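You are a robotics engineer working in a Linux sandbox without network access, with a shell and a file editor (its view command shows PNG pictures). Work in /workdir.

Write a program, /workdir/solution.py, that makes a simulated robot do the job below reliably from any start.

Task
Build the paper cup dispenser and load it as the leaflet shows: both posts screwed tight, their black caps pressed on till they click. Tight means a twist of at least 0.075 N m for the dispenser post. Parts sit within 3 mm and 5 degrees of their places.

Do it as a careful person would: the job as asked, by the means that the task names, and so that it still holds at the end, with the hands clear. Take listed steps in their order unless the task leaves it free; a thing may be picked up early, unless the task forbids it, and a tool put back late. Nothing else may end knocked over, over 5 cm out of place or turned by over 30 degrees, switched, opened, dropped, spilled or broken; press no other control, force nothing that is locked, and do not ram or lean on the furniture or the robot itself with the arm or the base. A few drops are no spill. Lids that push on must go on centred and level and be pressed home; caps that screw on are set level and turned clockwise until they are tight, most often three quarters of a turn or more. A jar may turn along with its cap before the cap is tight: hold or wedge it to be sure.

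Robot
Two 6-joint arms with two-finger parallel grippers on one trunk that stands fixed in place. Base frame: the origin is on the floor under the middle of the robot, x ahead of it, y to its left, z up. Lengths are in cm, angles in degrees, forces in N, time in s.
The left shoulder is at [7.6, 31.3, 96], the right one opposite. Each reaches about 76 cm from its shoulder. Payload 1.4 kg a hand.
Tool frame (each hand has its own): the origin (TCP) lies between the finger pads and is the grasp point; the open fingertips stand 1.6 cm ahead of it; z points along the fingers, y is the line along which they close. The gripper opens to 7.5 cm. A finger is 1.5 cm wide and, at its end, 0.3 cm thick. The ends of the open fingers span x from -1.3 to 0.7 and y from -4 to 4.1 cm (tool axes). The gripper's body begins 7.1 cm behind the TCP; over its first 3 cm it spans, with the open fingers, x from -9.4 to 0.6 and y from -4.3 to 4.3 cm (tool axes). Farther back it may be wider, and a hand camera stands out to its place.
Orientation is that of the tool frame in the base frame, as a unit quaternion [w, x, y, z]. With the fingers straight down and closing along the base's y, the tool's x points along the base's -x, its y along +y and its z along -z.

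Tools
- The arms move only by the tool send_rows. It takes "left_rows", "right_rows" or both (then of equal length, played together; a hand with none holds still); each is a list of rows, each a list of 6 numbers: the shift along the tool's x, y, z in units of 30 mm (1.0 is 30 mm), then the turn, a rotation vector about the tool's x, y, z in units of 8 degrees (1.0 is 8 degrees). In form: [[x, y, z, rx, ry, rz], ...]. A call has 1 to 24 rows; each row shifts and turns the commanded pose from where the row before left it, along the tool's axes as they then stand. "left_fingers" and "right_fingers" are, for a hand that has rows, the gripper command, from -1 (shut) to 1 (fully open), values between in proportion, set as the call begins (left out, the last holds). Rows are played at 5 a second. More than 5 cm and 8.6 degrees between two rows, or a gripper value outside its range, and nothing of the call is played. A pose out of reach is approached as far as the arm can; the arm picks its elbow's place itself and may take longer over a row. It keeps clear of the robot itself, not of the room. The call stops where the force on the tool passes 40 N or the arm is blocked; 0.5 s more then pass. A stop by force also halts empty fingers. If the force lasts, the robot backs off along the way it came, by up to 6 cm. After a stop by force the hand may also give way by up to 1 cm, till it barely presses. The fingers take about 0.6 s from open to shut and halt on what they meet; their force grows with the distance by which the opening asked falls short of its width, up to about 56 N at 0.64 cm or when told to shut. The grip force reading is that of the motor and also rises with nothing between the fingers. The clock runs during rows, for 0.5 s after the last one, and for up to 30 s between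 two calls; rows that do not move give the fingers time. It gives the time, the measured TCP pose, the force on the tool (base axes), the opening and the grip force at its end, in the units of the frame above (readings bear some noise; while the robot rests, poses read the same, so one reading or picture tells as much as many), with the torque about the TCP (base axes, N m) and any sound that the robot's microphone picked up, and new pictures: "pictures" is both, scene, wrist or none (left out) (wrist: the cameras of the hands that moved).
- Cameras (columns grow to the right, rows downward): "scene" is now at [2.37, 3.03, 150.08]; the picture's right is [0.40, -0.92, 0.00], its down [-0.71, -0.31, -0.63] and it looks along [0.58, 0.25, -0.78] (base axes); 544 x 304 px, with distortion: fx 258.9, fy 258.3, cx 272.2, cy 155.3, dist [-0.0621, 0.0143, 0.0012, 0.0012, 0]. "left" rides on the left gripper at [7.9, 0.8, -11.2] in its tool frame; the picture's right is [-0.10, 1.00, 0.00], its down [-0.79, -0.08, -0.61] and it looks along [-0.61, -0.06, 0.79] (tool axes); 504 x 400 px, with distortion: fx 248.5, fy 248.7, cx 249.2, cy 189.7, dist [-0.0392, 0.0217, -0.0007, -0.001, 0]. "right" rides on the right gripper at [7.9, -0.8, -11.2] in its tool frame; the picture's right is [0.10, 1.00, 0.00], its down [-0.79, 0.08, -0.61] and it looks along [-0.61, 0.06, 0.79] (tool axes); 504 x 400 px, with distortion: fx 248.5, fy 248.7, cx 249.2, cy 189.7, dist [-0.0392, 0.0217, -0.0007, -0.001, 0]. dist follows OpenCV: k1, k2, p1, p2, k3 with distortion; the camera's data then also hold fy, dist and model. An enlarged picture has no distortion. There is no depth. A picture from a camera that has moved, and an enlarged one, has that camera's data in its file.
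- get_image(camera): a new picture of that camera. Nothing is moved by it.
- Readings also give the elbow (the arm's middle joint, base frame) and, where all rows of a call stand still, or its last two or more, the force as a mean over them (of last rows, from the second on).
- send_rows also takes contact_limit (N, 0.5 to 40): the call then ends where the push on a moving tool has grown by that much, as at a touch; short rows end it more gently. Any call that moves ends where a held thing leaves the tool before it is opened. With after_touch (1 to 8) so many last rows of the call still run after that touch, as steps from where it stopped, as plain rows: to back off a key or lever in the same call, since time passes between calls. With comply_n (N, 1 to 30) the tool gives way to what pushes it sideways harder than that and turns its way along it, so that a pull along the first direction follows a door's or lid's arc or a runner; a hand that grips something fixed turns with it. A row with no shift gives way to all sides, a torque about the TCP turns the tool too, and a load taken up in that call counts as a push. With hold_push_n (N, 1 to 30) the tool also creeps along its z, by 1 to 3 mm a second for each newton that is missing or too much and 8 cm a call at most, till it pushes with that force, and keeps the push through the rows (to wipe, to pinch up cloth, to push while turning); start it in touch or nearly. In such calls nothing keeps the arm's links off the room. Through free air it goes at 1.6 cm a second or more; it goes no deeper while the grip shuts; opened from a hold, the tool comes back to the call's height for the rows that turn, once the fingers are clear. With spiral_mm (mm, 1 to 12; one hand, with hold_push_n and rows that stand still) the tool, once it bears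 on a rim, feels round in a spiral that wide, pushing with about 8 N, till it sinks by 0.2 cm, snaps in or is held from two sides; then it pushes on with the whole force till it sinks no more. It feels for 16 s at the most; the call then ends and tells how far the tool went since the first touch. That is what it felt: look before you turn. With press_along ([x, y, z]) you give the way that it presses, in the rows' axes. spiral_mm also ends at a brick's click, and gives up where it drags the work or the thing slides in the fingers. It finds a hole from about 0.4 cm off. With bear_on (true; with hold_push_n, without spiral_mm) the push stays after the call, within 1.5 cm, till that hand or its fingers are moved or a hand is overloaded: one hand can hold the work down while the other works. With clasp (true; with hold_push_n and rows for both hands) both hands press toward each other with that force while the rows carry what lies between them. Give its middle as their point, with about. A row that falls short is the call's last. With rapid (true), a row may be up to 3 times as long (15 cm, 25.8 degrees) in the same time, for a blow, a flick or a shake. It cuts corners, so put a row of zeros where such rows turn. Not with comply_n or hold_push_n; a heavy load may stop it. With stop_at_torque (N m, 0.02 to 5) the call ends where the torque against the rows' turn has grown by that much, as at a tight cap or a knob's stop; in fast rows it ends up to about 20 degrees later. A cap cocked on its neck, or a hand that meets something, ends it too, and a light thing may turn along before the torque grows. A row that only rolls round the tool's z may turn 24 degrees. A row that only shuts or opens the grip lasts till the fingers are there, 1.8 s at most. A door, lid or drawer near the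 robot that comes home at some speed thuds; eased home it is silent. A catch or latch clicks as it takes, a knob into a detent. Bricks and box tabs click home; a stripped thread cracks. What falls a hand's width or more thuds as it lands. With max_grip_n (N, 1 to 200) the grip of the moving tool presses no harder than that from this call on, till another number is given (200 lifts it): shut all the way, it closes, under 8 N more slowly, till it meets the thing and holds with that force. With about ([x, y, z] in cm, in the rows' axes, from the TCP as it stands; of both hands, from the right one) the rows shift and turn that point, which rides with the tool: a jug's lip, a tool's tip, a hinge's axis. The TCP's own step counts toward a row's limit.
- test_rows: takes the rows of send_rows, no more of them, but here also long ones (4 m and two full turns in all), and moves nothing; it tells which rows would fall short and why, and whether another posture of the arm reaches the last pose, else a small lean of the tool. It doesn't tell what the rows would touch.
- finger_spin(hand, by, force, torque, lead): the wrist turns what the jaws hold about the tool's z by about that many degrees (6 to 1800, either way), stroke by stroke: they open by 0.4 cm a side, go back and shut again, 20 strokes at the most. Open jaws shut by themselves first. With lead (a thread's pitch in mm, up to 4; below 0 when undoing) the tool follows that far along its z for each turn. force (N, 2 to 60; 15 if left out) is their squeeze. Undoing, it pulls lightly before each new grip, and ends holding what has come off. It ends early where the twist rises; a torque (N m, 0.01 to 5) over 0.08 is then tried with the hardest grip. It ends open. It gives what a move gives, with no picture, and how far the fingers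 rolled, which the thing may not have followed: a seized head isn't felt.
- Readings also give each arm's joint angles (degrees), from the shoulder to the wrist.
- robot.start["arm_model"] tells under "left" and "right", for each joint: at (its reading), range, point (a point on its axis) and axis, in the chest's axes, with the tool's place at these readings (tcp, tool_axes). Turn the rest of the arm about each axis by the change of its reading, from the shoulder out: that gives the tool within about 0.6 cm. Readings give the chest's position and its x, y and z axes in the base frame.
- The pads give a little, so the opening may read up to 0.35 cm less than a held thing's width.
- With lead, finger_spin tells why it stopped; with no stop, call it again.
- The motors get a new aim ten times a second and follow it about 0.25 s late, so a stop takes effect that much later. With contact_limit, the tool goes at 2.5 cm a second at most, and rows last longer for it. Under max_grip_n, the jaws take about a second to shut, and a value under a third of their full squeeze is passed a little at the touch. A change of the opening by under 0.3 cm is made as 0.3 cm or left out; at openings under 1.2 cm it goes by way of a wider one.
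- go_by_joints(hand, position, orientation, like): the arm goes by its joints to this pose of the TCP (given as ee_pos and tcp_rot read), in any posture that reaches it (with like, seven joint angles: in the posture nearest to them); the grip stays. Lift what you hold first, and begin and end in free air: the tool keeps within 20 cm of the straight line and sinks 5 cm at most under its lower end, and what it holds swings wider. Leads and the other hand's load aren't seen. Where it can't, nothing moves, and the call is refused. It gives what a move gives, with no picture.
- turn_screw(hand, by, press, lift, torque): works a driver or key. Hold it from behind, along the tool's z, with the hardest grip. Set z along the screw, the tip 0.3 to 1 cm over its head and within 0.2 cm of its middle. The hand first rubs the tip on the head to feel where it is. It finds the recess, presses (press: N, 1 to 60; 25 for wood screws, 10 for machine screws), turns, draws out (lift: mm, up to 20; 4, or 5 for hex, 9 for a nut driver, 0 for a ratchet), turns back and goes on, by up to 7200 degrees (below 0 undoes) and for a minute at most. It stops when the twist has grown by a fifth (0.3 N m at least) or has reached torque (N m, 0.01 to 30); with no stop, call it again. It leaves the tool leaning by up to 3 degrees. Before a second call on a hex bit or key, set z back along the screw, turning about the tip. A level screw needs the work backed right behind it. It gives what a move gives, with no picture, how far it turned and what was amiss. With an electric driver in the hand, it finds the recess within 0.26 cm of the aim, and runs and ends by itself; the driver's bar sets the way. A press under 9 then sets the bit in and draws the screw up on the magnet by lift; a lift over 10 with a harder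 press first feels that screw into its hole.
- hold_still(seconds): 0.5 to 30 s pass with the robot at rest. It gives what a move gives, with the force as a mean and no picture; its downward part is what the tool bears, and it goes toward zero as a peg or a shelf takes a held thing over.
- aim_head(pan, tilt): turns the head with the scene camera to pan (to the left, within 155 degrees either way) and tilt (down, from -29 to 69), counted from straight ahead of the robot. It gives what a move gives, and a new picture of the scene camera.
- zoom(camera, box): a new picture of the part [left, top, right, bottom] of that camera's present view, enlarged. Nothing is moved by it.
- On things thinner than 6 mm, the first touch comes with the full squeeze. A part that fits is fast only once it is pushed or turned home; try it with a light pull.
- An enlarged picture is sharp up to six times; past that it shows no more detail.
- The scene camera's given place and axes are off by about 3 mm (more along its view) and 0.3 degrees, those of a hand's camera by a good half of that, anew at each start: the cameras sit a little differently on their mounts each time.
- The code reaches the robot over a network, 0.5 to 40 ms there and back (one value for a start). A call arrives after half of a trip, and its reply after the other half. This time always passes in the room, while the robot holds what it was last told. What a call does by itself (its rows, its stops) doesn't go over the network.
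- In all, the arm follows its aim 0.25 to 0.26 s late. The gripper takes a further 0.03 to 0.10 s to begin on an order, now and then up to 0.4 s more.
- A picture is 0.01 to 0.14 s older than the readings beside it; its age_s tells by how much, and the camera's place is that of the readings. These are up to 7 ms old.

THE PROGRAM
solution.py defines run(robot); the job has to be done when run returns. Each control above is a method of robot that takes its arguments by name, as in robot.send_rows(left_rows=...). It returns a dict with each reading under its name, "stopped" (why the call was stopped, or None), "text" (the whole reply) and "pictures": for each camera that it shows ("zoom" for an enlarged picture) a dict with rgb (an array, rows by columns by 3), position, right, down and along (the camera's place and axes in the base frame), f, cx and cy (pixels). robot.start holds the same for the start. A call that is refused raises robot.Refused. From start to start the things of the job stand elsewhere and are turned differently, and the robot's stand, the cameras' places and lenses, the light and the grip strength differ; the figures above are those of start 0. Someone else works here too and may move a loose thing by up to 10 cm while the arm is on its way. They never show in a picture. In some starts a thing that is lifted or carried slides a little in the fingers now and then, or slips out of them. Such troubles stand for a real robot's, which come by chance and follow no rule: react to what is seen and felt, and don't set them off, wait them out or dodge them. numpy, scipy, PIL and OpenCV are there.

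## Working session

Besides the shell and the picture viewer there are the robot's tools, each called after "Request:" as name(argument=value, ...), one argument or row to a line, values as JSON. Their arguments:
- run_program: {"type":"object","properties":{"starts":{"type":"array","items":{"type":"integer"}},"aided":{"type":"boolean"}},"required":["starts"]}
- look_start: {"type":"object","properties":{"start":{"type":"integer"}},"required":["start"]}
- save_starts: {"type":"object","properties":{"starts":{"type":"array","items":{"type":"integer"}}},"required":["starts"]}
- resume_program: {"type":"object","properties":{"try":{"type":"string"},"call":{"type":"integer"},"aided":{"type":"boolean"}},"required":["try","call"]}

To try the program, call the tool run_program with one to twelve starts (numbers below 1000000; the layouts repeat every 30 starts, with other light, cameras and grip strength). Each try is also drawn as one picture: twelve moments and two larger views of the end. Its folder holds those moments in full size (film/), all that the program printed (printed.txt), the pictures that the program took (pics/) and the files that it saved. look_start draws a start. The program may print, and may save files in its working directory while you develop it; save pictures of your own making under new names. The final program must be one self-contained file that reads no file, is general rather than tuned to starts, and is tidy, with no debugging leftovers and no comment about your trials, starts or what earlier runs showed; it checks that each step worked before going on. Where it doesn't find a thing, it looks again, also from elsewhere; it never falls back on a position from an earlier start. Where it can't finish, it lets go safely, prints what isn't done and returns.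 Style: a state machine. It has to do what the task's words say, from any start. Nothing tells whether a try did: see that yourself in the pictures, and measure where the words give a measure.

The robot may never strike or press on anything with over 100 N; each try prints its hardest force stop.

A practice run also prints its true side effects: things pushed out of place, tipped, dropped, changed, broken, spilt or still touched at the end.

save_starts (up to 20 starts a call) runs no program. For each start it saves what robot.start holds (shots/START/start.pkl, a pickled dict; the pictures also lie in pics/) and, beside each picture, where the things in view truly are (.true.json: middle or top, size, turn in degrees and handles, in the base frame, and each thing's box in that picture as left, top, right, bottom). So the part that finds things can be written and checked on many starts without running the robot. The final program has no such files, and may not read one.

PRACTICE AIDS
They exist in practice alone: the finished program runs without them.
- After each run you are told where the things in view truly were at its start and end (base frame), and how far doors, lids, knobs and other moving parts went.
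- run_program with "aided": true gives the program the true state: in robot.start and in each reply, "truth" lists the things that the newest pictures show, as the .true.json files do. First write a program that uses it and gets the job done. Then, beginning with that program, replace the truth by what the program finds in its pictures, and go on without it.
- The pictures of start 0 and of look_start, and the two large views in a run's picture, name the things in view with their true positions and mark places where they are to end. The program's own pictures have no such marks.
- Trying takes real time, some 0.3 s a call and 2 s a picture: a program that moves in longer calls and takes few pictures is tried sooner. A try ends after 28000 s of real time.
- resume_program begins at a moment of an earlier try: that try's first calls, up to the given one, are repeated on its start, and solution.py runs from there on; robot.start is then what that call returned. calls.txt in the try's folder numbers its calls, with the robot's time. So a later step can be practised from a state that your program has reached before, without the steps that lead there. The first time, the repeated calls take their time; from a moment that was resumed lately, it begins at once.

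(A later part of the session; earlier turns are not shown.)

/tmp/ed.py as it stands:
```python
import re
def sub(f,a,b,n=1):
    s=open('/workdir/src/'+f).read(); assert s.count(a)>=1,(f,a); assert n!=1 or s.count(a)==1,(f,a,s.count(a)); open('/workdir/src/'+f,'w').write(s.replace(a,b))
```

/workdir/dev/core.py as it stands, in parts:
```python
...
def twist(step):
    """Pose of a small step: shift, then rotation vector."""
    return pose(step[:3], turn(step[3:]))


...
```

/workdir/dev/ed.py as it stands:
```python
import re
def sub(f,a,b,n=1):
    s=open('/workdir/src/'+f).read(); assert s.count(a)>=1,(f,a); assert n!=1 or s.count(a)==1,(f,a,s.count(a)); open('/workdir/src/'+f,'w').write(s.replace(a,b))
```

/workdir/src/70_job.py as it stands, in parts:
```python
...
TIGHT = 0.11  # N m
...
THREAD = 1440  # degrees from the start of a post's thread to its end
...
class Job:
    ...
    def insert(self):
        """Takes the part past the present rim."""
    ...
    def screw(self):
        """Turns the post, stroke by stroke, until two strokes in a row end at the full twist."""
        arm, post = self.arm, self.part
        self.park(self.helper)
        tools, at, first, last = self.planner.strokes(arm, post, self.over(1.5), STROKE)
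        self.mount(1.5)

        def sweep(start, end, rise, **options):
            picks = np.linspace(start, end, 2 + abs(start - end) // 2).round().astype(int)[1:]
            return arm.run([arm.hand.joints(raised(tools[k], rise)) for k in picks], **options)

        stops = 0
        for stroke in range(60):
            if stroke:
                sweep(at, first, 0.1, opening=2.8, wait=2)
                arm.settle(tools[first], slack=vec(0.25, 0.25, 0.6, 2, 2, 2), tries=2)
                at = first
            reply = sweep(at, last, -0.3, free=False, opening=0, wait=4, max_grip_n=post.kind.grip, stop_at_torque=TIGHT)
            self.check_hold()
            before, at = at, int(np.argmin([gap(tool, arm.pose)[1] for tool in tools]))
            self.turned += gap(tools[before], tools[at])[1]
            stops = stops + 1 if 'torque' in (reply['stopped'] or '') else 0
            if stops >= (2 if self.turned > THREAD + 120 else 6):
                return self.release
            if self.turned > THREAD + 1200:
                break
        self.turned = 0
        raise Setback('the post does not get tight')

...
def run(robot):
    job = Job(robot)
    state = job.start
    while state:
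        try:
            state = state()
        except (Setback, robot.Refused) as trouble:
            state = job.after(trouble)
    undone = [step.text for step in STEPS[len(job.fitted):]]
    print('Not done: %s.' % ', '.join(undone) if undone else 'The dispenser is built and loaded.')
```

```bash
cd /workdir; cat > t.py <<'E'
import sys; sys.path.insert(0,'dev')
from ed import sub
sub('70_job.py','''        """Turns the post, stroke by stroke, until two strokes in a row end at the full twist."""''',
'''        """Turns the post, stroke by stroke, until the full twist has ended two strokes at the thread's end, or six in a row."""''')
sub('70_job.py','''        stops = 0
        for stroke''','''        stops_in_a_row = stops_at_end = 0
        for stroke''')
sub('70_job.py','''            reply = sweep(at, last, -0.3, free=False, opening=0, wait=4, max_grip_n=post.kind.grip, stop_at_torque=TIGHT)
''','''            grip = post.kind.grip * max(1, self.turned / (THREAD + 240))  # harder where the fingers slip
            reply = sweep(at, last, -0.3, free=False, opening=0, wait=4, max_grip_n=grip, stop_at_torque=TIGHT)
''')
sub('70_job.py','''            stops = stops + 1 if 'torque' in (reply['stopped'] or '') else 0
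            if stops >= (2 if self.turned > THREAD + 120 else 6):
''','''            stopped = 'torque' in (reply['stopped'] or '')
            stops_in_a_row = (stops_in_a_row + 1) * stopped
            stops_at_end += stopped and self.turned > THREAD + 50
            if stops_at_end == 2 or stops_in_a_row == 6:
''')
sub('70_job.py','''        except (Setback, robot.Refused) as trouble:''','''        except (Setback, robot.Refused, ValueError, IndexError) as trouble:''')
E
python t.py; cat dev/exp.py solution.py; cat src/35_scan.py; python dev/plantest.py 13
```

```text
from devjob import *
def go(robot): drive(robot,until=lambda j:j.setbacks>3)
import sys; sys.path.insert(0,'/workdir/dev')
from exp import go
def run(robot): go(robot)
# ---------------------------------------------------------------- finding things

Sighting = collections.namedtuple('Sighting', 'score part')
BENCH = (vec(14, -62), vec(94, 62))  # the corners of the area in which things are sought
DIRECTIONS = 8
COARSE = 6  # pixels to a cell of a mask
SURE, DOUBTFUL = 0.3, 0.16  # scores of sightings


def area_grid(area, step):
    return np.stack(np.meshgrid(*[np.arange(a, b, step) for a, b in zip(*area)], [TABLE]), -1).reshape(-1, 3)


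def floor_under(points, things):
    """The height of the table, or of a board or the foot, under each of some points."""
    out = np.full(len(points), TABLE)
    for thing in things:
        if thing.kind in (BOARD, FOOT):
            slab, local = thing.shape[0], apply(inverse(thing.pose), points)
            out[grid_distance(slab.grid, slab.origin, local[:, 0], local[:, 1]) < 0] = TABLE + slab.top
    return out


def spread_of(part, axes, point, spreads):
    """A square root of the covariance of a part's pose, from spreads along some axes and about them through a point."""
    shifts = np.vstack([part.pose[:3, :3].T @ axes, np.zeros((3, 3))])
    ways = np.c_[shifts, screws(part.pose, np.tile(point, (3, 1)), axes.T)] * spreads
    ways[5] *= not part.kind.round
    return ways


def rest_spread(part, shift=None):
    """The spread of a thing that has just been sighted at rest."""
    kind = part.kind
    shift, lift = shift or 0.2 + kind.size / 70, 0.3 if kind.grasps else 0.02
    tilt = 6 if kind.round else 2 if kind.grasps or kind is LEAFLET else 0.1
    return spread_of(part, np.eye(3), part.middle, (shift, shift, lift, tilt, tilt, 3 + 30 / kind.size))


def likeness(tones, colours):
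    """How well, from 0 to 1, some tones suit one of some colours."""
    misses = [(((tones - np.float32(mean)) / np.float32(spread)) ** 2).sum(-1) for mean, spread in colours]
    return 1 / (1 + 0.25 * np.min(misses, 0)) ** 2


class Scan:
    """The colours and the edges of one picture, made ready for a search."""

    def __init__(self, picture, known):
        self.picture, self.known, self.masks = picture, known, {}
        logs = np.log(cv2.GaussianBlur(picture.rgb.astype(np.float32), (0, 0), 1.2) + 4)
        self.tones = np.stack([logs.mean(2), logs[..., 1] - logs[..., 0], logs[..., 2] - logs[..., 1]], -1)
        spots = area_grid((vec(28, -45), vec(70, 45)), 1.5)
        spots = spots[self.shows(spots, self.covered(picture.blockers))]
        on_board = floor_under(spots, [thing for thing in known if thing.kind is BOARD]) > TABLE
        self.tones -= np.median(self.values(self.tones, spots) - np.outer(on_board, GREEN[0]), 0) if len(spots) else 0
        self.scale = picture.f / (np.median(norm(spots - picture.camera.position, axis=1)) if len(spots) else 50)

    def slopes(self):
        """Edge strength, from 0 to 1, in each of some directions."""
        across, down = (cv2.Sobel(self.picture.smooth, -1, *order, scale=0.125 / self.picture.noise) for order in ((1, 0), (0, 1)))
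        squares = [np.einsum('ijk,ijk->ij', a, b) for a, b in ((across, across), (across, down), (down, down))]
        weights = [(math.cos(a) ** 2, math.sin(2 * a), math.sin(a) ** 2) for a in np.arange(DIRECTIONS) * np.pi / DIRECTIONS]
        slopes = np.sqrt(np.abs(np.tensordot(np.float32(weights), squares, 1)))
        slopes = np.maximum(slopes - np.roll(slopes, DIRECTIONS // 2, 0) - 0.5, 0)
        return slopes / (slopes + 1.5)

    def covered(self, bodies):
        """A coarse mask of the pixels that some bodies fill."""
        picture, eye = self.picture, self.picture.camera.position
        pixels = np.stack(np.meshgrid(*[np.arange(COARSE / 2, side + COARSE / 2, COARSE) for side in picture.size]), -1)
        for body in bodies:
            if body not in self.masks:
                self.masks[body] = body.hides(eye + 150 * picture.ray(pixels.reshape(-1, 2)), eye, 0.1).reshape(pixels.shape[:2])
        return sum((self.masks[body] for body in bodies), np.zeros(pixels.shape[:2], np.uint8)) > 0

    def shows(self, points, mask):
        pixels = self.picture.project(points)
        out = self.picture.inside(pixels)
        columns, rows = (pixels[out] // COARSE).astype(int).T
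        out[out] = ~mask[rows, columns]
        return out

    def values(self, image, points, *layer):
        columns, rows = np.moveaxis(np.clip(self.picture.project(points) + 0.5, 0, self.picture.size - 1).astype(int), -1, 0)
        return image[(*layer, rows, columns)]

    def prepare(self, kind):
        """Gets ready for one kind. The hands, the known parts and the rims of boards and foot are masked."""
        self.mask = self.covered(self.picture.blockers + [thing for thing in self.known if thing.kind.grasps])
        self.free = cv2.resize(np.float32(~self.mask), None, fx=COARSE, fy=COARSE, interpolation=cv2.INTER_NEAREST)
        for thing in self.known:
            if thing.kind in (BOARD, FOOT):
                for pixel in Outline(self.picture, thing, pitch=2, screened=False).pixels:
                    cv2.circle(self.free, np.rint(pixel).astype(int).tolist(), 3, 0, -1)
        self.blur = int(0.5 * kind.step * self.scale) * 2 + 3
        self.colours = likeness(self.tones, kind.colours)
        slopes = self.slopes * self.free[:self.tones.shape[0], :self.tones.shape[1]]
        self.edges = np.array([cv2.dilate(layer, np.ones((self.blur, self.blur))) for layer in slopes])
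        self.hints = cv2.blur(self.colours * cv2.blur(self.edges.max(0), (2 * self.blur,) * 2), (self.blur,) * 2)
        self.edges -= 0.6 * cv2.blur(self.edges.mean(0), (5 * self.blur,) * 2)

    def colour(self, part):
        """How well a part's colour suits it and stands out from what is around it, and the share of it that shows."""
        core = apply(part.pose, part.kind.core)
        shown = self.shows(core, self.mask)
        if not shown.any():
            return 0, 0
        corners, ways = self.picture.project(apply(part.pose, part.shape[0].corners)), circle(0, 0, 1, count=20)
        around = corners[(corners @ ways.T).argmax(0)] + ways * 0.6 * self.picture.f / norm(part.middle - self.picture.camera.position)
        inside, spread = self.values(self.tones, core[shown]), np.multiply(part.kind.colours[0][1], 0.4)
        blends = likeness(self.picture.sample(self.tones, around[None]), [(np.median(inside, 0), spread)]).mean()
        return likeness(inside, part.kind.colours).mean() * max(1 - 1.3 * blends, 0.03), shown.mean()

    def edginess(self, part, shifts):
        """The strength of the edges along a part's outline, for each of some shifts of it and each point that shows."""
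        outline = Outline(self.picture, part, pitch=max(part.kind.size * self.scale / 18, 3), screened=False)
        ways = np.rint(np.arctan2(outline.across[:, 1], outline.across[:, 0]) * DIRECTIONS / np.pi).astype(int) % DIRECTIONS
        shown = self.shows(outline.points, self.mask) if len(shifts) == 1 else slice(None)
        return self.values(self.edges, outline.points[shown] + shifts[:, None], ways[shown])

    def guesses(self, kind, spots):
        """Parts, resting on some of the spots, that suit both colours and edges, the best first."""
        spots, out = spots[self.picture.inside(self.picture.project(spots))], []
        reach = int(0.5 * kind.size * self.scale) | 1
        hints = cv2.dilate(self.hints, np.ones((reach, reach)))
        for rest in kind.rests:
            likely = spots[self.values(hints, spots + apply(rest, (0, 0, kind.height / 2))) > 0.2]
            blocks = np.floor(likely[:, :2] / max(kind.size, 10)) @ (1, 100)
            for block, yaw in itertools.product(np.unique(blocks), kind.yaws(rest, 3 * kind.step)):
                near = likely[blocks == block]
                part, shifts = Part(kind, pose(near.mean(0), turn_z(yaw)) @ rest), near - near.mean(0)
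                colour = self.values(self.colours, apply(part.pose, kind.core[:20]) + shifts[:, None]).mean(1)
                shifts, colour = shifts[colour > 0.3], colour[colour > 0.3]
                if len(shifts):
                    edges = self.edginess(part, shifts)
                    scores = edges.sum(1) / (edges.shape[1] + 4) * np.sqrt(colour)
                    out += [(scores[k], Part(kind, shifted(part.pose, shifts[k]))) for k in np.argsort(-scores)[:3]]
        return [part for _, part in sorted(out, key=lambda guess: -guess[0])]

    def front_edge(self, before):
        """The x of the table's front edge: the first long line across the picture, from some x toward the robot."""
        xs, ys = np.arange(before, BENCH[0][0], -0.1), np.linspace(-35, 35, 140)
        lines = np.stack(np.broadcast_arrays(xs[:, None, None] + np.linspace(-0.06, 0.06, 41)[:, None] * ys, ys, TABLE), -1)
        strength = self.values(self.slopes, lines, DIRECTIONS // 2).mean(2).max(1)
        return xs[np.argmax(strength > 0.35)] if strength.max() > 0.35 else xs[-1]


class Search:
    """Looks for things at rest in some pictures that were taken at one moment, the first by the scene camera."""

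    def __init__(self, pictures, known, front=BENCH[0][0]):
        self.pictures, self.known, self.front = pictures, known, front
        self.scans = [Scan(picture, known) for picture in pictures]

    def is_free(self, part):
        """Whether a part is on the table, before the leaflet and inside no known thing."""
        core, eye = apply(part.pose, part.kind.core), self.pictures[0].camera.position
        clashes = [thing.hides(core, eye, -0.05) if thing.kind is LEAFLET else thing.distance(core) < 0.1
                   for thing in self.known if thing.kind is not BOARD]
        return part.middle[0] > self.front and all(clash.mean() < 0.25 for clash in clashes)

    def colour(self, part):
        """How well the colours suit a part. One that shows in a single picture of several counts less."""
        values, shares = np.transpose([scan.colour(part) for scan in self.scans])
        shown = min(shares.sum() / (0.5 * len(shares)), 1)
        return np.prod(values ** (shares / shares.sum())) * shown if shown else 0.0

    def promise(self, part):
        """A quick score of a guess, by all pictures."""
        colour = self.colour(part)
        if colour < 0.08 or not self.is_free(part):
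            return 0.0
        edges = np.hstack([scan.edginess(part, np.zeros((1, 3))) for scan in self.scans])
        return edges.sum() / (edges.size + 4) * math.sqrt(colour)

    def judge(self, part):
        """Fits a part to the pictures and gives a score for the result."""
        fit, scans = Fit(self.pictures, [part], [part], rest_spread(part), self.known), dict(zip(self.pictures, self.scans))
        free = np.concatenate([[]] + [scans[o.picture].values(scans[o.picture].free, o.points) for o in fit.outlines])
        support = fit.support @ free / (len(free) + 3) if len(free) else 0
        return support * math.sqrt(self.colour(part)) * self.is_free(part) * (1 - lean(part.pose) / 1500)

    def prepare(self, kind):
        for scan in self.scans:
            scan.prepare(kind)

    def find(self, kind):
        """The best sighting of a kind that is none of the known things."""
        spots = area_grid((vec(self.front, BENCH[0][1]), BENCH[1]), kind.step)
        spots[:, 2] = floor_under(spots, self.known)
        self.prepare(kind)
        sightings = [Sighting(0, None)]
        for scan in self.scans:
            guesses = distinct(scan.guesses(kind, spots)[:1500], 150, 0.08, 10)
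            for part in distinct(sorted(guesses, key=self.promise, reverse=True), 8, 0.2, 25):
                sightings.append(Sighting(self.judge(part), part))
            best = max(sightings, key=lambda sighting: sighting.score)
            if best.score > SURE:
                break
        return best


def distinct(parts, count, share, angle):
    """The first so many parts that differ from those before them by a share of their size or by some angle."""
    out, middles, axes = [], np.zeros((0, 3)), np.zeros((0, 3))
    for part in parts:
        axis = part.pose[:3, 2 if part.kind.round else 0]
        alike = (norm(middles - part.middle, axis=1) < 0.3 + share * part.kind.size) & (axes @ axis > math.cos(math.radians(angle)))
        if not (alike & (np.abs(middles[:, 2] - part.middle[2]) < 0.5)).any():
            out.append(part)
            middles, axes = np.vstack([middles, part.middle]), np.vstack([axes, axis])
        if len(out) == count:
            break
    return out
13 [50.  3.] pos:l0.1/27 pos:r0.1/27 blu:l0.8/21 col:l1.0/-42 tub:l0.2/34 whi:r5.3/0>>(33,0,0) whi:l2.4/21 cap:l0.6/21 cap:r0.6/27 cup:r0.4/56 lid:l0.6/34 5s
```

Request:
run_program(
  starts=[209,184,185,180,183,191,195,182],
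  aided=true,
)

```text
start 209: the program did not end by itself; ended at 6 s after 20 calls; force stops 0; side effects: none; picture: runs/027_start209/film.png
truly, at the start (base frame, cm): dispenser foot middle [50.5, 12.2, 74.1], turned -86.0 degrees; blue ring plate middle [45.2, 46.2, 75.0], turned 2.0 degrees; rubber collar middle [42.6, 35.9, 74.9], turned -173.0 degrees; clear dispenser tube middle [62.3, 39.5, 78.8], turned -36.0 degrees; white ring plate middle [44.3, -14.0, 75.0], turned 0.0 degrees; tasting cup stack middle [66.9, -9.1, 76.5], turned -137.0 degrees; dispenser lid middle [44.7, -4.2, 75.2], turned -121.0 degrees; dispenser post middle [58.7, 48.1, 83.1], turned -88.0 degrees; dispenser post middle [57.8, -15.5, 83.1], turned -90.0 degrees; post cap middle [36.5, 41.1, 74.8], turned 161.0 degrees; post cap middle [33.1, -0.1, 73.8], turned -92.0 degrees; second dispenser parts board middle [48.3, -8.5, 73.9], turned -90.0 degrees; first dispenser parts board middle [49.4, 40.9, 73.9], turned -88.0 degrees
truly, at the end (base frame, cm): dispenser foot middle [50.5, 12.2, 74.1], turned -86.0 degrees; blue ring plate middle [45.2, 46.2, 75.0], turned 2.0 degrees; rubber collar middle [42.6, 35.9, 74.9], turned -173.0 degrees; clear dispenser tube middle [62.3, 39.5, 78.8], turned -36.0 degrees; white ring plate middle [44.3, -14.0, 75.0], turned 0.0 degrees; tasting cup stack middle [66.9, -9.1, 76.5], turned -137.0 degrees; dispenser lid middle [44.7, -4.2, 75.2], turned -121.0 degrees; dispenser post middle [58.7, 48.1, 83.1], turned -88.0 degrees; dispenser post middle [57.8, -15.5, 83.1], turned -90.0 degrees; post cap middle [36.5, 41.1, 74.8], turned 161.0 degrees; post cap middle [33.1, -0.1, 73.8], turned -92.0 degrees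; first dispenser parts board middle [49.4, 40.9, 73.9], turned -88.0 degrees

start 184: the program ran to its end; ended at 1066 s after 843 calls; force stops 0; side effects: none; picture: runs/027_start184/film.png
truly, at the start (base frame, cm): dispenser foot middle [50.4, 7.7, 74.1], turned -98.0 degrees; blue ring plate middle [44.8, 35.8, 75.0], turned -3.0 degrees; rubber collar middle [45.6, 26.2, 74.9], turned -47.0 degrees; clear dispenser tube middle [68.3, 29.1, 75.7], turned 83.0 degrees; white ring plate middle [43.0, -24.0, 75.0], turned 0.0 degrees; tasting cup stack middle [54.7, -8.6, 79.4], turned 59.0 degrees; dispenser lid middle [46.4, -14.3, 75.2], turned 9.0 degrees; dispenser post middle [58.4, 36.6, 83.1], turned -93.0 degrees; dispenser post middle [56.5, -25.6, 83.1], turned -90.0 degrees; post cap middle [40.8, 19.9, 74.8], turned -8.0 degrees; post cap middle [39.7, -4.0, 74.0], turned -30.0 degrees; second dispenser parts board middle [47.0, -18.5, 73.9], turned -90.0 degrees; first dispenser parts board middle [48.6, 30.1, 73.9], turned -93.0 degrees
truly, at the end (base frame, cm): dispenser foot middle [50.5, 7.7, 74.1], turned -98.0 degrees; blue ring plate middle [50.5, 7.7, 81.8], turned -98.0 degrees; rubber collar middle [50.5, 7.7, 82.5], turned -76.0 degrees; clear dispenser tube middle [50.5, 7.7, 87.6], turned 118.0 degrees; white ring plate middle [50.5, 7.7, 91.0], turned 82.0 degrees; tasting cup stack middle [50.4, 7.6, 84.0], turned 75.0 degrees; dispenser lid middle [50.5, 7.6, 93.3], turned 29.0 degrees; dispenser post middle [51.3, 12.9, 83.5], turned -121.0 degrees; dispenser post middle [49.8, 2.6, 83.5], turned -62.0 degrees; post cap middle [51.3, 12.9, 92.4], turned 3.0 degrees; post cap middle [49.8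, 2.6, 92.4], turned -17.0 degrees; first dispenser parts board middle [48.5, 30.1, 73.9], turned -93.0 degrees; second dispenser parts board middle [47.0, -18.5, 73.9], turned -90.0 degrees
[843 1066s] END fitted 10
calls 843 real 3277 cpu 314 {'aim_head': 2, 'send_rows': 1457, 'zoom': 260}

start 185: the program ran to its end; ended at 1021 s after 828 calls; force stops 0; side effects: none; picture: runs/027_start185/film.png
truly, at the start (base frame, cm): dispenser foot middle [44.4, 3.2, 74.1], turned -101.0 degrees; blue ring plate middle [39.3, 32.0, 75.0], turned 0.0 degrees; rubber collar middle [42.3, 21.0, 74.9], turned -90.0 degrees; clear dispenser tube middle [63.3, 32.3, 78.0], turned -46.0 degrees; white ring plate middle [37.2, -28.3, 75.0], turned -3.0 degrees; tasting cup stack middle [54.8, -1.7, 75.4], turned 176.0 degrees; dispenser lid middle [43.0, -19.0, 75.2], turned -75.0 degrees; dispenser post middle [52.8, 33.5, 83.1], turned -90.0 degrees; dispenser post middle [50.6, -30.5, 83.1], turned -93.0 degrees; post cap middle [28.5, 22.1, 74.0], turned 38.0 degrees; post cap middle [31.4, -18.9, 74.8], turned 34.0 degrees; first dispenser parts board middle [43.3, 26.5, 73.9], turned -90.0 degrees; second dispenser parts board middle [41.5, -23.0, 73.9], turned -93.0 degrees
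truly, at the end (base frame, cm): dispenser foot middle [44.5, 3.3, 74.1], turned -100.0 degrees; blue ring plate middle [44.5, 3.3, 81.8], turned -100.0 degrees; rubber collar middle [44.5, 3.3, 82.5], turned -128.0 degrees; clear dispenser tube middle [44.5, 3.2, 87.6], turned -105.0 degrees; white ring plate middle [44.5, 3.3, 91.0], turned 80.0 degrees; tasting cup stack middle [44.6, 3.3, 84.1], turned 29.0 degrees; dispenser lid middle [44.5, 3.3, 93.3], turned -55.0 degrees; dispenser post middle [45.4, 8.4, 83.5], turned -118.0 degrees; dispenser post middle [43.6, -1.8, 83.5], turned -54.0 degrees; post cap middle [45.4, 8.4, 92.4], turned 119.0 degrees; post cap middle [43.6, -1.8, 92.4], turned 55.0 degrees; first dispenser parts board middle [43.3, 26.5, 73.9], turned -90.0 degrees; second dispenser parts board middle [41.5, -23.0, 73.9], turned -93.0 degrees
[828 1021s] END fitted 10
calls 828 real 3239 cpu 342 {'aim_head': 2, 'send_rows': 1352, 'zoom': 264}

start 180: the program ran to its end; ended at 1025 s after 836 calls; force stops 0; side effects: none; picture: runs/027_start180/film.png
truly, at the start (base frame, cm): dispenser foot middle [54.8, 16.5, 74.1], turned -90.0 degrees; blue ring plate middle [49.3, 47.0, 75.0], turned 0.0 degrees; rubber collar middle [52.3, 36.0, 74.9], turned -90.0 degrees; clear dispenser tube middle [69.2, 39.4, 78.4], turned 72.0 degrees; white ring plate middle [49.3, -14.0, 75.0], turned 0.0 degrees; tasting cup stack middle [71.0, 2.6, 78.6], turned -23.0 degrees; dispenser lid middle [50.4, -2.2, 75.2], turned -24.0 degrees; dispenser post middle [62.8, 48.5, 83.1], turned -90.0 degrees; dispenser post middle [62.8, -15.5, 83.1], turned -90.0 degrees; post cap middle [45.4, 26.1, 74.0], turned -112.0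 degrees; post cap middle [49.7, 6.4, 74.0], turned -138.0 degrees; second dispenser parts board middle [53.3, -8.5, 73.9], turned -90.0 degrees; first dispenser parts board middle [53.3, 41.5, 73.9], turned -90.0 degrees
truly, at the end (base frame, cm): dispenser foot middle [54.8, 16.5, 74.1], turned -90.0 degrees; blue ring plate middle [54.8, 16.5, 81.8], turned -90.0 degrees; rubber collar middle [54.9, 16.5, 82.5], turned -126.0 degrees; clear dispenser tube middle [54.9, 16.5, 87.6], turned 61.0 degrees; white ring plate middle [54.9, 16.5, 91.0], turned -90.0 degrees; tasting cup stack middle [54.8, 16.4, 84.0], turned -13.0 degrees; dispenser lid middle [54.9, 16.4, 93.3], turned -4.0 degrees; dispenser post middle [54.8, 21.7, 83.5], turned -120.0 degrees; dispenser post middle [54.9, 11.3, 83.5], turned -61.0 degrees; post cap middle [54.8, 21.7, 92.4], turned -142.0 degrees; post cap middle [54.9, 11.3, 92.4], turned -158.0 degrees; first dispenser parts board middle [53.3, 41.5, 73.9], turned -90.0 degrees
[836 1025s] END fitted 10
calls 836 real 3199 cpu 311 {'aim_head': 3, 'send_rows': 1389, 'zoom': 265}

start 183: the program ran to its end; ended at 704 s after 496 calls; force stops 0; side effects: cups high is still touched; picture: runs/027_start183/film.png
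truly, at the start (base frame, cm): dispenser foot middle [50.2, -2.1, 74.1], turned -85.0 degrees; blue ring plate middle [44.8, 31.5, 75.0], turned -2.0 degrees; rubber collar middle [47.4, 20.4, 74.9], turned -92.0 degrees; clear dispenser tube middle [64.8, 16.6, 78.4], turned -85.0 degrees; white ring plate middle [44.3, -29.0, 75.0], turned 0.0 degrees; tasting cup stack middle [61.2, -19.8, 79.4], turned 84.0 degrees; dispenser lid middle [47.1, -19.4, 75.2], turned 120.0 degrees; dispenser post middle [58.3, 32.6, 83.1], turned -92.0 degrees; dispenser post middle [57.8, -30.5, 83.1], turned -90.0 degrees; post cap middle [39.1, 17.0, 74.8], turned -178.0 degrees; post cap middle [39.9, -9.9, 73.8], turned 6.0 degrees; first dispenser parts board middle [48.6, 25.9, 73.9], turned -92.0 degrees; second dispenser parts board middle [48.3, -23.5, 73.9], turned -90.0 degrees
truly, at the end (base frame, cm): dispenser foot middle [50.2, -2.1, 74.1], turned -85.0 degrees; blue ring plate middle [50.3, -2.1, 81.8], turned -85.0 degrees; rubber collar middle [50.3, -2.2, 82.5], turned -113.0 degrees; clear dispenser tube middle [50.3, -2.2, 87.6], turned -140.0 degrees; white ring plate middle [24.3, -47.1, 100.9], turned 34.0 degrees; tasting cup stack middle [61.2, -19.8, 79.4], turned 84.0 degrees; dispenser lid middle [47.1, -19.4, 75.2], turned 120.0 degrees; dispenser post middle [49.8, 3.1, 83.5], turned -126.0 degrees; dispenser post middle [50.7, -7.3, 83.5], turned -65.0 degrees; post cap middle [39.1, 17.0, 74.8], turned -178.0 degrees; post cap middle [39.9, -9.9, 73.8], turned 6.0 degrees; first dispenser parts board middle [48.6, 25.9, 73.9], turned -92.0 degrees; second dispenser parts board middle [48.3, -23.5, 73.9], turned -90.0 degrees
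[474] redirect: Setback: no way to put the white plate down.
[482] redirect: Setback: no way to put the white plate down.
[489] redirect: Setback: no way to put the white plate down.
[496] redirect: Setback: no way to put the white plate down.
[496 699s] END fitted 5
calls 496 real 2635 cpu 279 {'aim_head': 2, 'send_rows': 945, 'zoom': 184}

start 191: the program ran to its end; ended at 1117 s after 898 calls; force stops 0; side effects: none; picture: runs/027_start191/film.png
truly, at the start (base frame, cm): dispenser foot middle [48.3, 11.1, 74.1], turned -80.0 degrees; blue ring plate middle [44.1, 40.9, 75.0], turned 4.0 degrees; rubber collar middle [45.9, 31.1, 74.9], turned 167.0 degrees; clear dispenser tube middle [68.8, 25.5, 75.7], turned -108.0 degrees; white ring plate middle [44.3, -19.0, 75.0], turned 0.0 degrees; tasting cup stack middle [58.2, -5.2, 79.4], turned 117.0 degrees; dispenser lid middle [48.1, -11.1, 75.2], turned 178.0 degrees; dispenser post middle [57.4, 43.3, 83.1], turned -86.0 degrees; dispenser post middle [57.8, -20.5, 83.1], turned -90.0 degrees; post cap middle [35.1, 36.2, 74.8], turned -176.0 degrees; post cap middle [34.5, -0.8, 73.8], turned 18.0 degrees; second dispenser parts board middle [48.3, -13.5, 73.9], turned -90.0 degrees; first dispenser parts board middle [48.5, 35.7, 73.9], turned -86.0 degrees
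truly, at the end (base frame, cm): dispenser foot middle [48.5, 11.2, 74.1], turned -79.0 degrees; blue ring plate middle [48.5, 11.2, 81.8], turned -79.0 degrees; rubber collar middle [48.5, 11.2, 82.5], turned 120.0 degrees; clear dispenser tube middle [48.5, 11.1, 87.6], turned -55.0 degrees; white ring plate middle [48.5, 11.2, 91.0], turned 101.0 degrees; tasting cup stack middle [48.5, 11.1, 84.0], turned 126.0 degrees; dispenser lid middle [48.6, 11.1, 93.3], turned -162.0 degrees; dispenser post middle [47.5, 16.3, 83.5], turned -114.0 degrees; dispenser post middle [49.5, 6.1, 83.5], turned -60.0 degrees; post cap middle [47.5, 16.3, 92.4], turned -177.0 degrees; post cap middle [49.5, 6.1, 92.4], turned -19.0 degrees; first dispenser parts board middle [48.4, 35.7, 73.9], turned -86.0 degrees
[317] pick: Setback: the collar is not where it was.
[898 1117s] END fitted 10
calls 898 real 3353 cpu 342 {'aim_head': 2, 'send_rows': 1484, 'zoom': 296}

start 195: the program ran to its end; ended at 693 s after 485 calls; force stops 0; side effects: cups tube is still touched; picture: runs/027_start195/film.png
truly, at the start (base frame, cm): dispenser foot middle [51.5, 3.4, 74.1], turned -92.0 degrees; blue ring plate middle [50.6, 36.1, 75.0], turned -2.0 degrees; rubber collar middle [50.8, 25.2, 74.9], turned 179.0 degrees; clear dispenser tube middle [70.0, 21.1, 78.4], turned 117.0 degrees; white ring plate middle [49.3, -24.0, 75.0], turned 0.0 degrees; tasting cup stack middle [71.8, -12.2, 78.6], turned 114.0 degrees; dispenser lid middle [52.3, -13.0, 75.2], turned -90.0 degrees; dispenser post middle [64.1, 37.2, 83.1], turned -92.0 degrees; dispenser post middle [62.8, -25.5, 83.1], turned -90.0 degrees; post cap middle [42.4, 27.9, 74.8], turned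 -164.0 degrees; post cap middle [40.6, -3.9, 74.0], turned -69.0 degrees; second dispenser parts board middle [53.3, -18.5, 73.9], turned -90.0 degrees; first dispenser parts board middle [54.4, 30.5, 73.9], turned -92.0 degrees
truly, at the end (base frame, cm): dispenser foot middle [51.5, 3.5, 74.1], turned -92.0 degrees; blue ring plate middle [51.6, 3.5, 81.8], turned -92.0 degrees; rubber collar middle [51.6, 3.5, 82.5], turned 142.0 degrees; clear dispenser tube middle [51.6, 2.3, 91.4], turned 62.0 degrees; white ring plate middle [49.3, -24.0, 75.0], turned 0.0 degrees; tasting cup stack middle [71.8, -12.2, 78.6], turned 114.0 degrees; dispenser lid middle [52.3, -13.0, 75.2], turned -90.0 degrees; dispenser post middle [51.7, 8.7, 83.5], turned -124.0 degrees; dispenser post middle [51.4, -1.7, 83.5], turned -64.0 degrees; post cap middle [42.4, 27.8, 74.8], turned -164.0 degrees; post cap middle [40.6, -3.9, 74.0], turned -69.0 degrees; second dispenser parts board middle [53.3, -18.5, 73.9], turned -90.0 degrees; first dispenser parts board middle [54.4, 30.5, 73.9], turned -92.0 degrees; dispenser leaflet middle [87.1, 7.1, 86.3], turned -90.0 degrees
[347] lift: Setback: the collar is not in the fingers.
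[453] carry: Setback: the tube has slid in the fingers.
[464] carry: Setback: the tube has slid in the fingers.
[474] carry: Setback: the tube has slid in the fingers.
[485] carry: Setback: the tube has slid in the fingers.
[485 693s] END fitted 4
calls 485 real 2567 cpu 268 {'aim_head': 2, 'send_rows': 913, 'zoom': 188}

start 182: the program ran to its end; ended at 843 s after 542 calls; force stops 0; side effects: none; picture: runs/027_start182/film.png
truly, at the start (base frame, cm): dispenser foot middle [52.7, 13.2, 74.1], turned -83.0 degrees; blue ring plate middle [49.3, 42.0, 75.0], turned 0.0 degrees; rubber collar middle [52.3, 31.0, 74.9], turned -90.0 degrees; clear dispenser tube middle [70.2, 28.2, 78.0], turned -86.0 degrees; white ring plate middle [49.3, -19.0, 75.0], turned 0.0 degrees; tasting cup stack middle [69.0, -8.1, 78.6], turned -108.0 degrees; dispenser lid middle [52.3, -8.0, 75.2], turned -90.0 degrees; dispenser post middle [62.8, 43.5, 83.1], turned -90.0 degrees; dispenser post middle [62.8, -20.5, 83.1], turned -90.0 degrees; post cap middle [48.0, 23.9, 73.8], turned -174.0 degrees; post cap middle [50.8, 1.5, 74.0], turned -133.0 degrees; second dispenser parts board middle [53.3, -13.5, 73.9], turned -90.0 degrees; first dispenser parts board middle [53.3, 36.5, 73.9], turned -90.0 degrees
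truly, at the end (base frame, cm): dispenser foot middle [52.7, 13.2, 74.1], turned -84.0 degrees; blue ring plate middle [52.6, 13.2, 81.8], turned -84.0 degrees; rubber collar middle [52.6, 13.2, 82.5], turned -131.0 degrees; clear dispenser tube middle [70.6, 14.9, 75.8], turned -86.0 degrees; white ring plate middle [49.3, -19.0, 75.0], turned 0.0 degrees; tasting cup stack middle [69.0, -8.1, 78.6], turned -108.0 degrees; dispenser lid middle [52.3, -8.0, 75.2], turned -90.0 degrees; dispenser post middle [52.1, 18.3, 83.5], turned -115.0 degrees; dispenser post middle [53.3, 8.0, 83.5], turned -68.0 degrees; post cap middle [48.0, 23.9, 73.8], turned -174.0 degrees; post cap middle [50.8, 1.5, 74.0], turned -133.0 degrees; first dispenser parts board middle [53.3, 36.5, 73.9], turned -90.0 degrees
[438] carry: Setback: the tube has slid in the fingers.
[502] inspect: Setback: the tube does not sit right.
[515] pick: Setback: the tube is not where it was.
[542] choose: Setback: no way to take the tube to its place.
[542 831s] END fitted 4
calls 542 real 2809 cpu 303 {'aim_head': 2, 'send_rows': 1085, 'zoom': 179}
```

```bash
cd /workdir; cat runs/027_start209/printed.txt | tail -20; cat runs/027_start209/trace.txt | cut -c1-200; tail -5 runs/027_start209/calls.txt; ls runs/027_start209; python dev/sum.py 027_start18 027_start19 | cut -c1-220
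```

```text
[1 1s] START
[20 5s]   find leaflet 0.62 [79.29  4.35 86.24] lean 60 unseen
[20 5s]   find board 0.59 [48.34 -9.17 73.38] lean 0 true-est [ 1.06 50.07  0.52] tilt 0 z0 0.0
[20 5s]   find board 0.47 [49.56 39.83 73.39] lean 0 true-est [-0.16  1.07  0.51] tilt 0 z0 0.0
[20 5s]   find foot 0.58 [50.55 11.62 74.15] lean 0 true-est [-0.05  0.58  1.1 ] tilt 0 z0 0.0
[20 5s]   look ['s1'] all 0.69 foot 0.43/84 moved [ 0.01  0.02 -0.  ] 0.0 true-est [-0.05  0.56  1.1 ] tilt 0 z0 0.0
[20 5s]   look ['l1'] all 0.69 foot 0.49/85 moved [-0.02  0.04  0.  ] 0.0 true-est [-0.03  0.52  1.1 ] tilt 0 z0 0.0
[20 5s]   look ['r1'] all 0.65 foot 0.49/82 moved [ 0.03  0.06 -0.  ] 0.0 true-est [-0.06  0.46  1.1 ] tilt 0 z0 0.0 FOOT [ 0.03  0.06 -0.  ]
[20 5s]   look ['s3', 'l2', 'r2'] all 0.72 foot 0.66/360 moved [-0.16 -0.02 -0.01] 0.1 true-est [0.1  0.48 1.11] tilt 0 z0 0.0 FOOT [-0.16 -0.02 -0.01]
[20 5s]   find blue plate 0.56 [45.33 45.82 75.08] lean 0 true-est [-0.13  0.38 -0.08] tilt 0 z0 1.6
[20 5s]   find lid 0.52 [44.56 -4.64 75.19] lean 1 true-est [0.14 0.44 0.01] tilt 0 z0 0.8
[20 5s]   find white plate 0.62 [ 44.11 -14.46  74.98] lean 1 true-est [0.19 0.46 0.02] tilt 0 z0 1.6
[20 5s]   find cups 0.38 [66.87 -9.68 76.28] lean 70 true-est [0.03 0.58 0.22] tilt 70 z0 -1.4
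16 5.6 s zoom
17 5.7 s zoom
18 5.7 s zoom
19 5.7 s zoom
20 5.7 s zoom
calls.txt
ck_0001_start.pkl
film
film.png
pics
printed.txt
shot0020_0_start.jpg
shot0020_1_start.jpg
shot0020_2_start.jpg
solution.py
trace.txt
== 027_start180
 F20:board 0.60 [53.34 -8.13 73.38] lean 0 true-est [-0.04 49.63 0.52] tilt 0 z0 0.0 F20:tube 0.26 [69.07 39.79 78.26] lean 12 true-est [ 0.13 -0.39 0.14] tilt 11 z0 -0.2
46 post left 42 0.2 : A turned 1600 | seen 0.55 0.10 0.2 true tilt 0 z0 1.2
139 post right 49 0.3 : A turned 1564 | seen 0.52 0.07 0.1 true tilt 0 z0 1.2
252 blue plate left -28 1.8 : A A | seen 0.66 0.07 0.3 true tilt 0 z0 8.4
338 collar left -49 1.2 : A | seen 0.56 0.14 0.1 true tilt 0 z0 8.4
402 tube left 56 0.5 : A | seen 0.36 0.22 0.6 true tilt 0 z0 9.6
463 white plate left 56 4.4 : A | seen 0.52 0.17 0.4 true tilt 0 z0 17.6
532 cap left 21 0.5 : A !580 snap p10 | seen 0.66 0.15 0.5 true tilt 0 z0 18.4
597 cap left 28 0.6 : A p10 !658 snap p15 | seen 0.63 0.18 0.8 true tilt 0 z0 18.4
675 cups right 77 0.7 : A A | seen 0.36 0.16 0.7 true tilt 0 z0 5.4
774 lid left 28 0.5 : A p15 | seen 0.55 0.22 0.4 true tilt 0 z0 18.9 END 10 1025s 836 calls
== 027_start182
 F20:board 0.67 [ 53.45 -13.36 73.4 ] lean 0 true-est [-0.15 49.86 0.5 ] tilt 0 z0 0.0 F20:tube 0.26 [70.67 28.07 77.9 ] lean 1 true-est [-0.47 0.13 0.1 ] tilt 0 z0 0.0
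46 post left 35 0.2 : A turned 2148 | seen 0.56 0.10 0.3 true tilt 0 z0 1.2
147 post right 42 0.2 : A turned 2084 | seen 0.57 0.10 0.5 true tilt 0 z0 1.2
272 blue plate left 35 1.3 : A A | seen 0.68 0.08 0.3 true tilt 0 z0 8.4
363 collar left -42 1.1 : A | seen 0.56 0.14 0.2 true tilt 0 z0 8.4
424 tube left 49 0.5 : slid438:1.90/4.8 
    **438 in carry tube the tube has slid in the fingers** slid448:0.95/2.3 low456:tube 0.25 A w0.8 w1.3 | seen 0.23 1.11 2.1 true tilt 90 z0 -0.7 
    **502 in inspect tube the tube does not sit right**
511 tube left 28 0.4 : 
    **515 in pick tube the tube is not where it was** 
    **542 in choose tube no way to take the tube to its place** END 4 831s 542 calls
== 027_start183
46 post left 28 0.1 : A turned 1608 | seen 0.57 0.05 0.3 true tilt 0 z0 1.2
148 post right 28 0.1 : A turned 1584 | seen 0.52 0.08 0.2 true tilt 0 z0 1.2
233 blue plate left 35 1.1 : A A | seen 0.75 0.08 0.5 true tilt 0 z0 8.4
327 collar left -42 1.1 : A w0.8 | seen 0.60 0.15 0.1 true tilt 0 z0 8.4
402 tube left 49 0.5 : low424:tube 0.32 A | seen 0.35 0.21 0.2 true tilt 0 z0 9.6
459 white plate right 49 2.4 : 
    **474 in redirect white plate no way to put the white plate down** 
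    **482 in redirect white plate no way to put the white plate down** 
    **489 in redirect white plate no way to put the white plate down** 
    **496 in redirect white plate no way to put the white plate down** END 5 699s 496 calls
== 027_start184
 F20:tube 0.25 [68.1 29.35 75.65] lean 90 true-est [ 0.2 -0.25 0.05] tilt 90 z0 -1.1
46 post left 28 0.1 : A turned 1596 | seen 0.65 0.12 0.2 true tilt 0 z0 1.2
150 post right 28 0.1 : A turned 1636 | seen 0.59 0.06 0.2 true tilt 0 z0 1.2
243 blue plate left -28 1.8 : A w0.8 A | seen 0.76 0.12 0.4 true tilt 0 z0 8.4
337 collar left -42 1.2 : A | seen 0.58 0.18 0.1 true tilt 0 z0 8.4
401 tube left -42 1.1 : A | seen 0.47 0.13 0.4 true tilt 180 z0 9.6
475 white plate right 35 2.0 : A | seen 0.67 0.13 0.3 true tilt 0 z0 17.6
551 cap left 21 0.5 : A p10 !598 snap p15 | seen 0.67 0.16 0.6 true tilt 0 z0 18.4
615 cap left 28 0.5 : A w0.8 !667 snap p10 | seen 0.67 0.17 0.6 true tilt 0 z0 18.4
684 cups left 42 0.2 : slid696:0.67/1.2 A A w0.8 w1.3 w1.8 | seen 0.38 0.15 0.7 true tilt 0 z0 5.4
790 lid left 35 0.6 : A p15 | seen 0.54 0.15 0.5 true tilt 0 z0 18.9 END 10 1066s 843 calls
== 027_start185
46 post left 28 0.1 : A turned 1592 | seen 0.61 0.11 0.2 true tilt 0 z0 1.2
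144 post right 28 0.1 : A turned 1608 | seen 0.52 0.07 0.2 true tilt 0 z0 1.2
233 blue plate left 21 1.3 : A A | seen 0.73 0.09 0.4 true tilt 0 z0 8.4
337 collar left 7 1.0 : A | seen 0.62 0.11 0.1 true tilt 0 z0 8.4
406 tube left 28 0.2 : A | seen 0.39 0.21 0.4 true tilt 0 z0 9.6
469 white plate right 35 1.5 : A | seen 0.64 0.13 0.1 true tilt 0 z0 17.6
551 cap left -21 1.3 : A p10 !604 snap p15 | seen 0.65 0.18 1.8 true tilt 0 z0 18.4
621 cap right 21 0.5 : A !671 snap p10 | seen 0.63 0.18 0.6 true tilt 0 z0 18.4
688 cups left 56 1.4 : A A | seen 0.39 0.19 1.3 true tilt 3 z0 5.2
777 lid right 28 0.5 : A p15 | seen 0.58 0.13 0.4 true tilt 0 z0 18.9 END 10 1021s 828 calls
```

```bash
cd /workdir; free -m; cat /sys/fs/cgroup/memory.max /sys/fs/cgroup/memory.peak /sys/fs/cgroup/memory.events 2>/dev/null; dmesg 2>/dev/null | tail -5; cat o1.txt; cat dev/rec.py; ps aux | head -20 | cut -c1-200
```

```text
               total        used        free      shared  buff/cache   available
Mem:            3984         368        2889          13         967        3616
Swap:              0           0           0
tube 90 (46,33,-49)l1.2/77 0s | (64,-7,-67)** 32s | (48,33,87)l1.0/56 0s | (65,5,-128)** 31s | (57,30,-81)l1.2/56 0s
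collar 180 (52,32,70)l10.8/147>90>l1.5/56 3s | (41,30,51)l9.9/140>90>r1.6/56 4s | (65,-21,90)** 7s | (53,-29,15)r10.0/147>90>l2.0/77 3s | (36,-2,29)r10.0/147>90>l1.9/-56 3s
post 90 (38,31,93)** 38s | (60,-30,-120)r3.6/56 0s | (35,18,-78)l2.8/56 0s | (37,13,61)l3.1/56 0s | (61,-1,-135)r3.9/-42 1s
blue plate 0 (62,1,-34)l2.4/34 0s | (64,-2,-134)** 11s | (55,28,96)l2.9/27 0s | (60,25,130)l2.4/27 0s | (35,-7,145)l2.9/49 0s
import pickle,time
class Rec:
    def __init__(s,robot): s.robot=robot; s.start=robot.start; s.Refused=robot.Refused; s.log=[]; s.spent={}; s.tag=''; s.truth=robot.start.get('truth'); s.last=robot.start; s.t0=time.time()
    def __getattr__(s,name):
        def f(**k):
            t=time.time(); r=getattr(s.robot,name)(**k); s.spent[name]=s.spent.get(name,0)+time.time()-t
            if 'time_s' in r: s.last=r
            if r.get('truth'): s.truth=r['truth']
            s.log.append(dict(name=name,tag=s.tag,args=k,reply={**r,'pictures':{n:{a:b for a,b in p.items() if a!='rgb'} for n,p in r.get('pictures',{}).items()}}))
            return r
        return f
    def save(s,**k): pickle.dump(dict(start=s.start,log=s.log,**k),open('log.pkl','wb')); print('calls',len(s.log),'real',round(time.time()-s.t0),'cpu',round(time.process_time()),{k:round(v) for k,v in s.spent.items()})
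def extra(r):
    known=('left_ee','right_ee','left_tcp','right_tcp','left_wrist','right_wrist','left_torque','right_torque','left_grip','right_grip','left_grasp','right_grasp','left_joint','right_joint','left_elbow','right_elbow','chest','head pan','time_s','left joints allow','right joints allow','left_mean','right_mean')
    return [l for l in r['text'].split('\n') if not l.startswith(known)]
USER       PID %CPU %MEM    VSZ   RSS TTY      STAT START   TIME COMMAND
root         1  0.4  0.3  66168 14264 ?        S<Ll Dec26   2:18 /process_api --firecracker-init --addr 0.0.0.0:2024 --max-ws-buffer-size 32768 --block-local-connections --log-vsock-port 5002 --contro
root         2  0.0  0.0      0     0 ?        S    Dec26   0:00 [kthreadd]
root         3  0.0  0.0      0     0 ?        S    Dec26   0:00 [pool_workqueue_release]
root         4  0.0  0.0      0     0 ?        I<   Dec26   0:00 [kworker/R-rcu_gp]
root         5  0.0  0.0      0     0 ?        I<   Dec26   0:00 [kworker/R-sync_wq]
root         6  0.0  0.0      0     0 ?        I<   Dec26   0:00 [kworker/R-kvfree_rcu_reclaim]
root         7  0.0  0.0      0     0 ?        I<   Dec26   0:00 [kworker/R-slub_flushwq]
root         8  0.0  0.0      0     0 ?        I<   Dec26   0:00 [kworker/R-netns]
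root        10  0.0  0.0      0     0 ?        I<   Dec26   0:00 [kworker/0:0H-kblockd]
root        13  0.0  0.0      0     0 ?        I<   Dec26   0:00 [kworker/R-mm_percpu_wq]
root        14  0.0  0.0      0     0 ?        S    Dec26   0:00 [ksoftirqd/0]
root        15  0.0  0.0      0     0 ?        I    Dec26   0:05 [rcu_preempt]
root        16  0.0  0.0      0     0 ?        S    Dec26   0:00 [rcu_exp_par_gp_kthread_worker/0]
root        17  0.0  0.0      0     0 ?        S    Dec26   0:00 [rcu_exp_gp_kthread_worker]
root        18  0.0  0.0      0     0 ?        S    Dec26   0:00 [migration/0]
root        19  0.0  0.0      0     0 ?        I<   Dec26   0:00 [kworker/R-vmap_drain]
root        20  0.0  0.0      0     0 ?        I<   Dec26   0:00 [kworker/R-vmap_drain_helpers]
root        21  0.0  0.0      0     0 ?        S    Dec26   0:00 [cpuhp/0]
root        22  0.0  0.0      0     0 ?        S    Dec26   0:00 [cpuhp/1]
```

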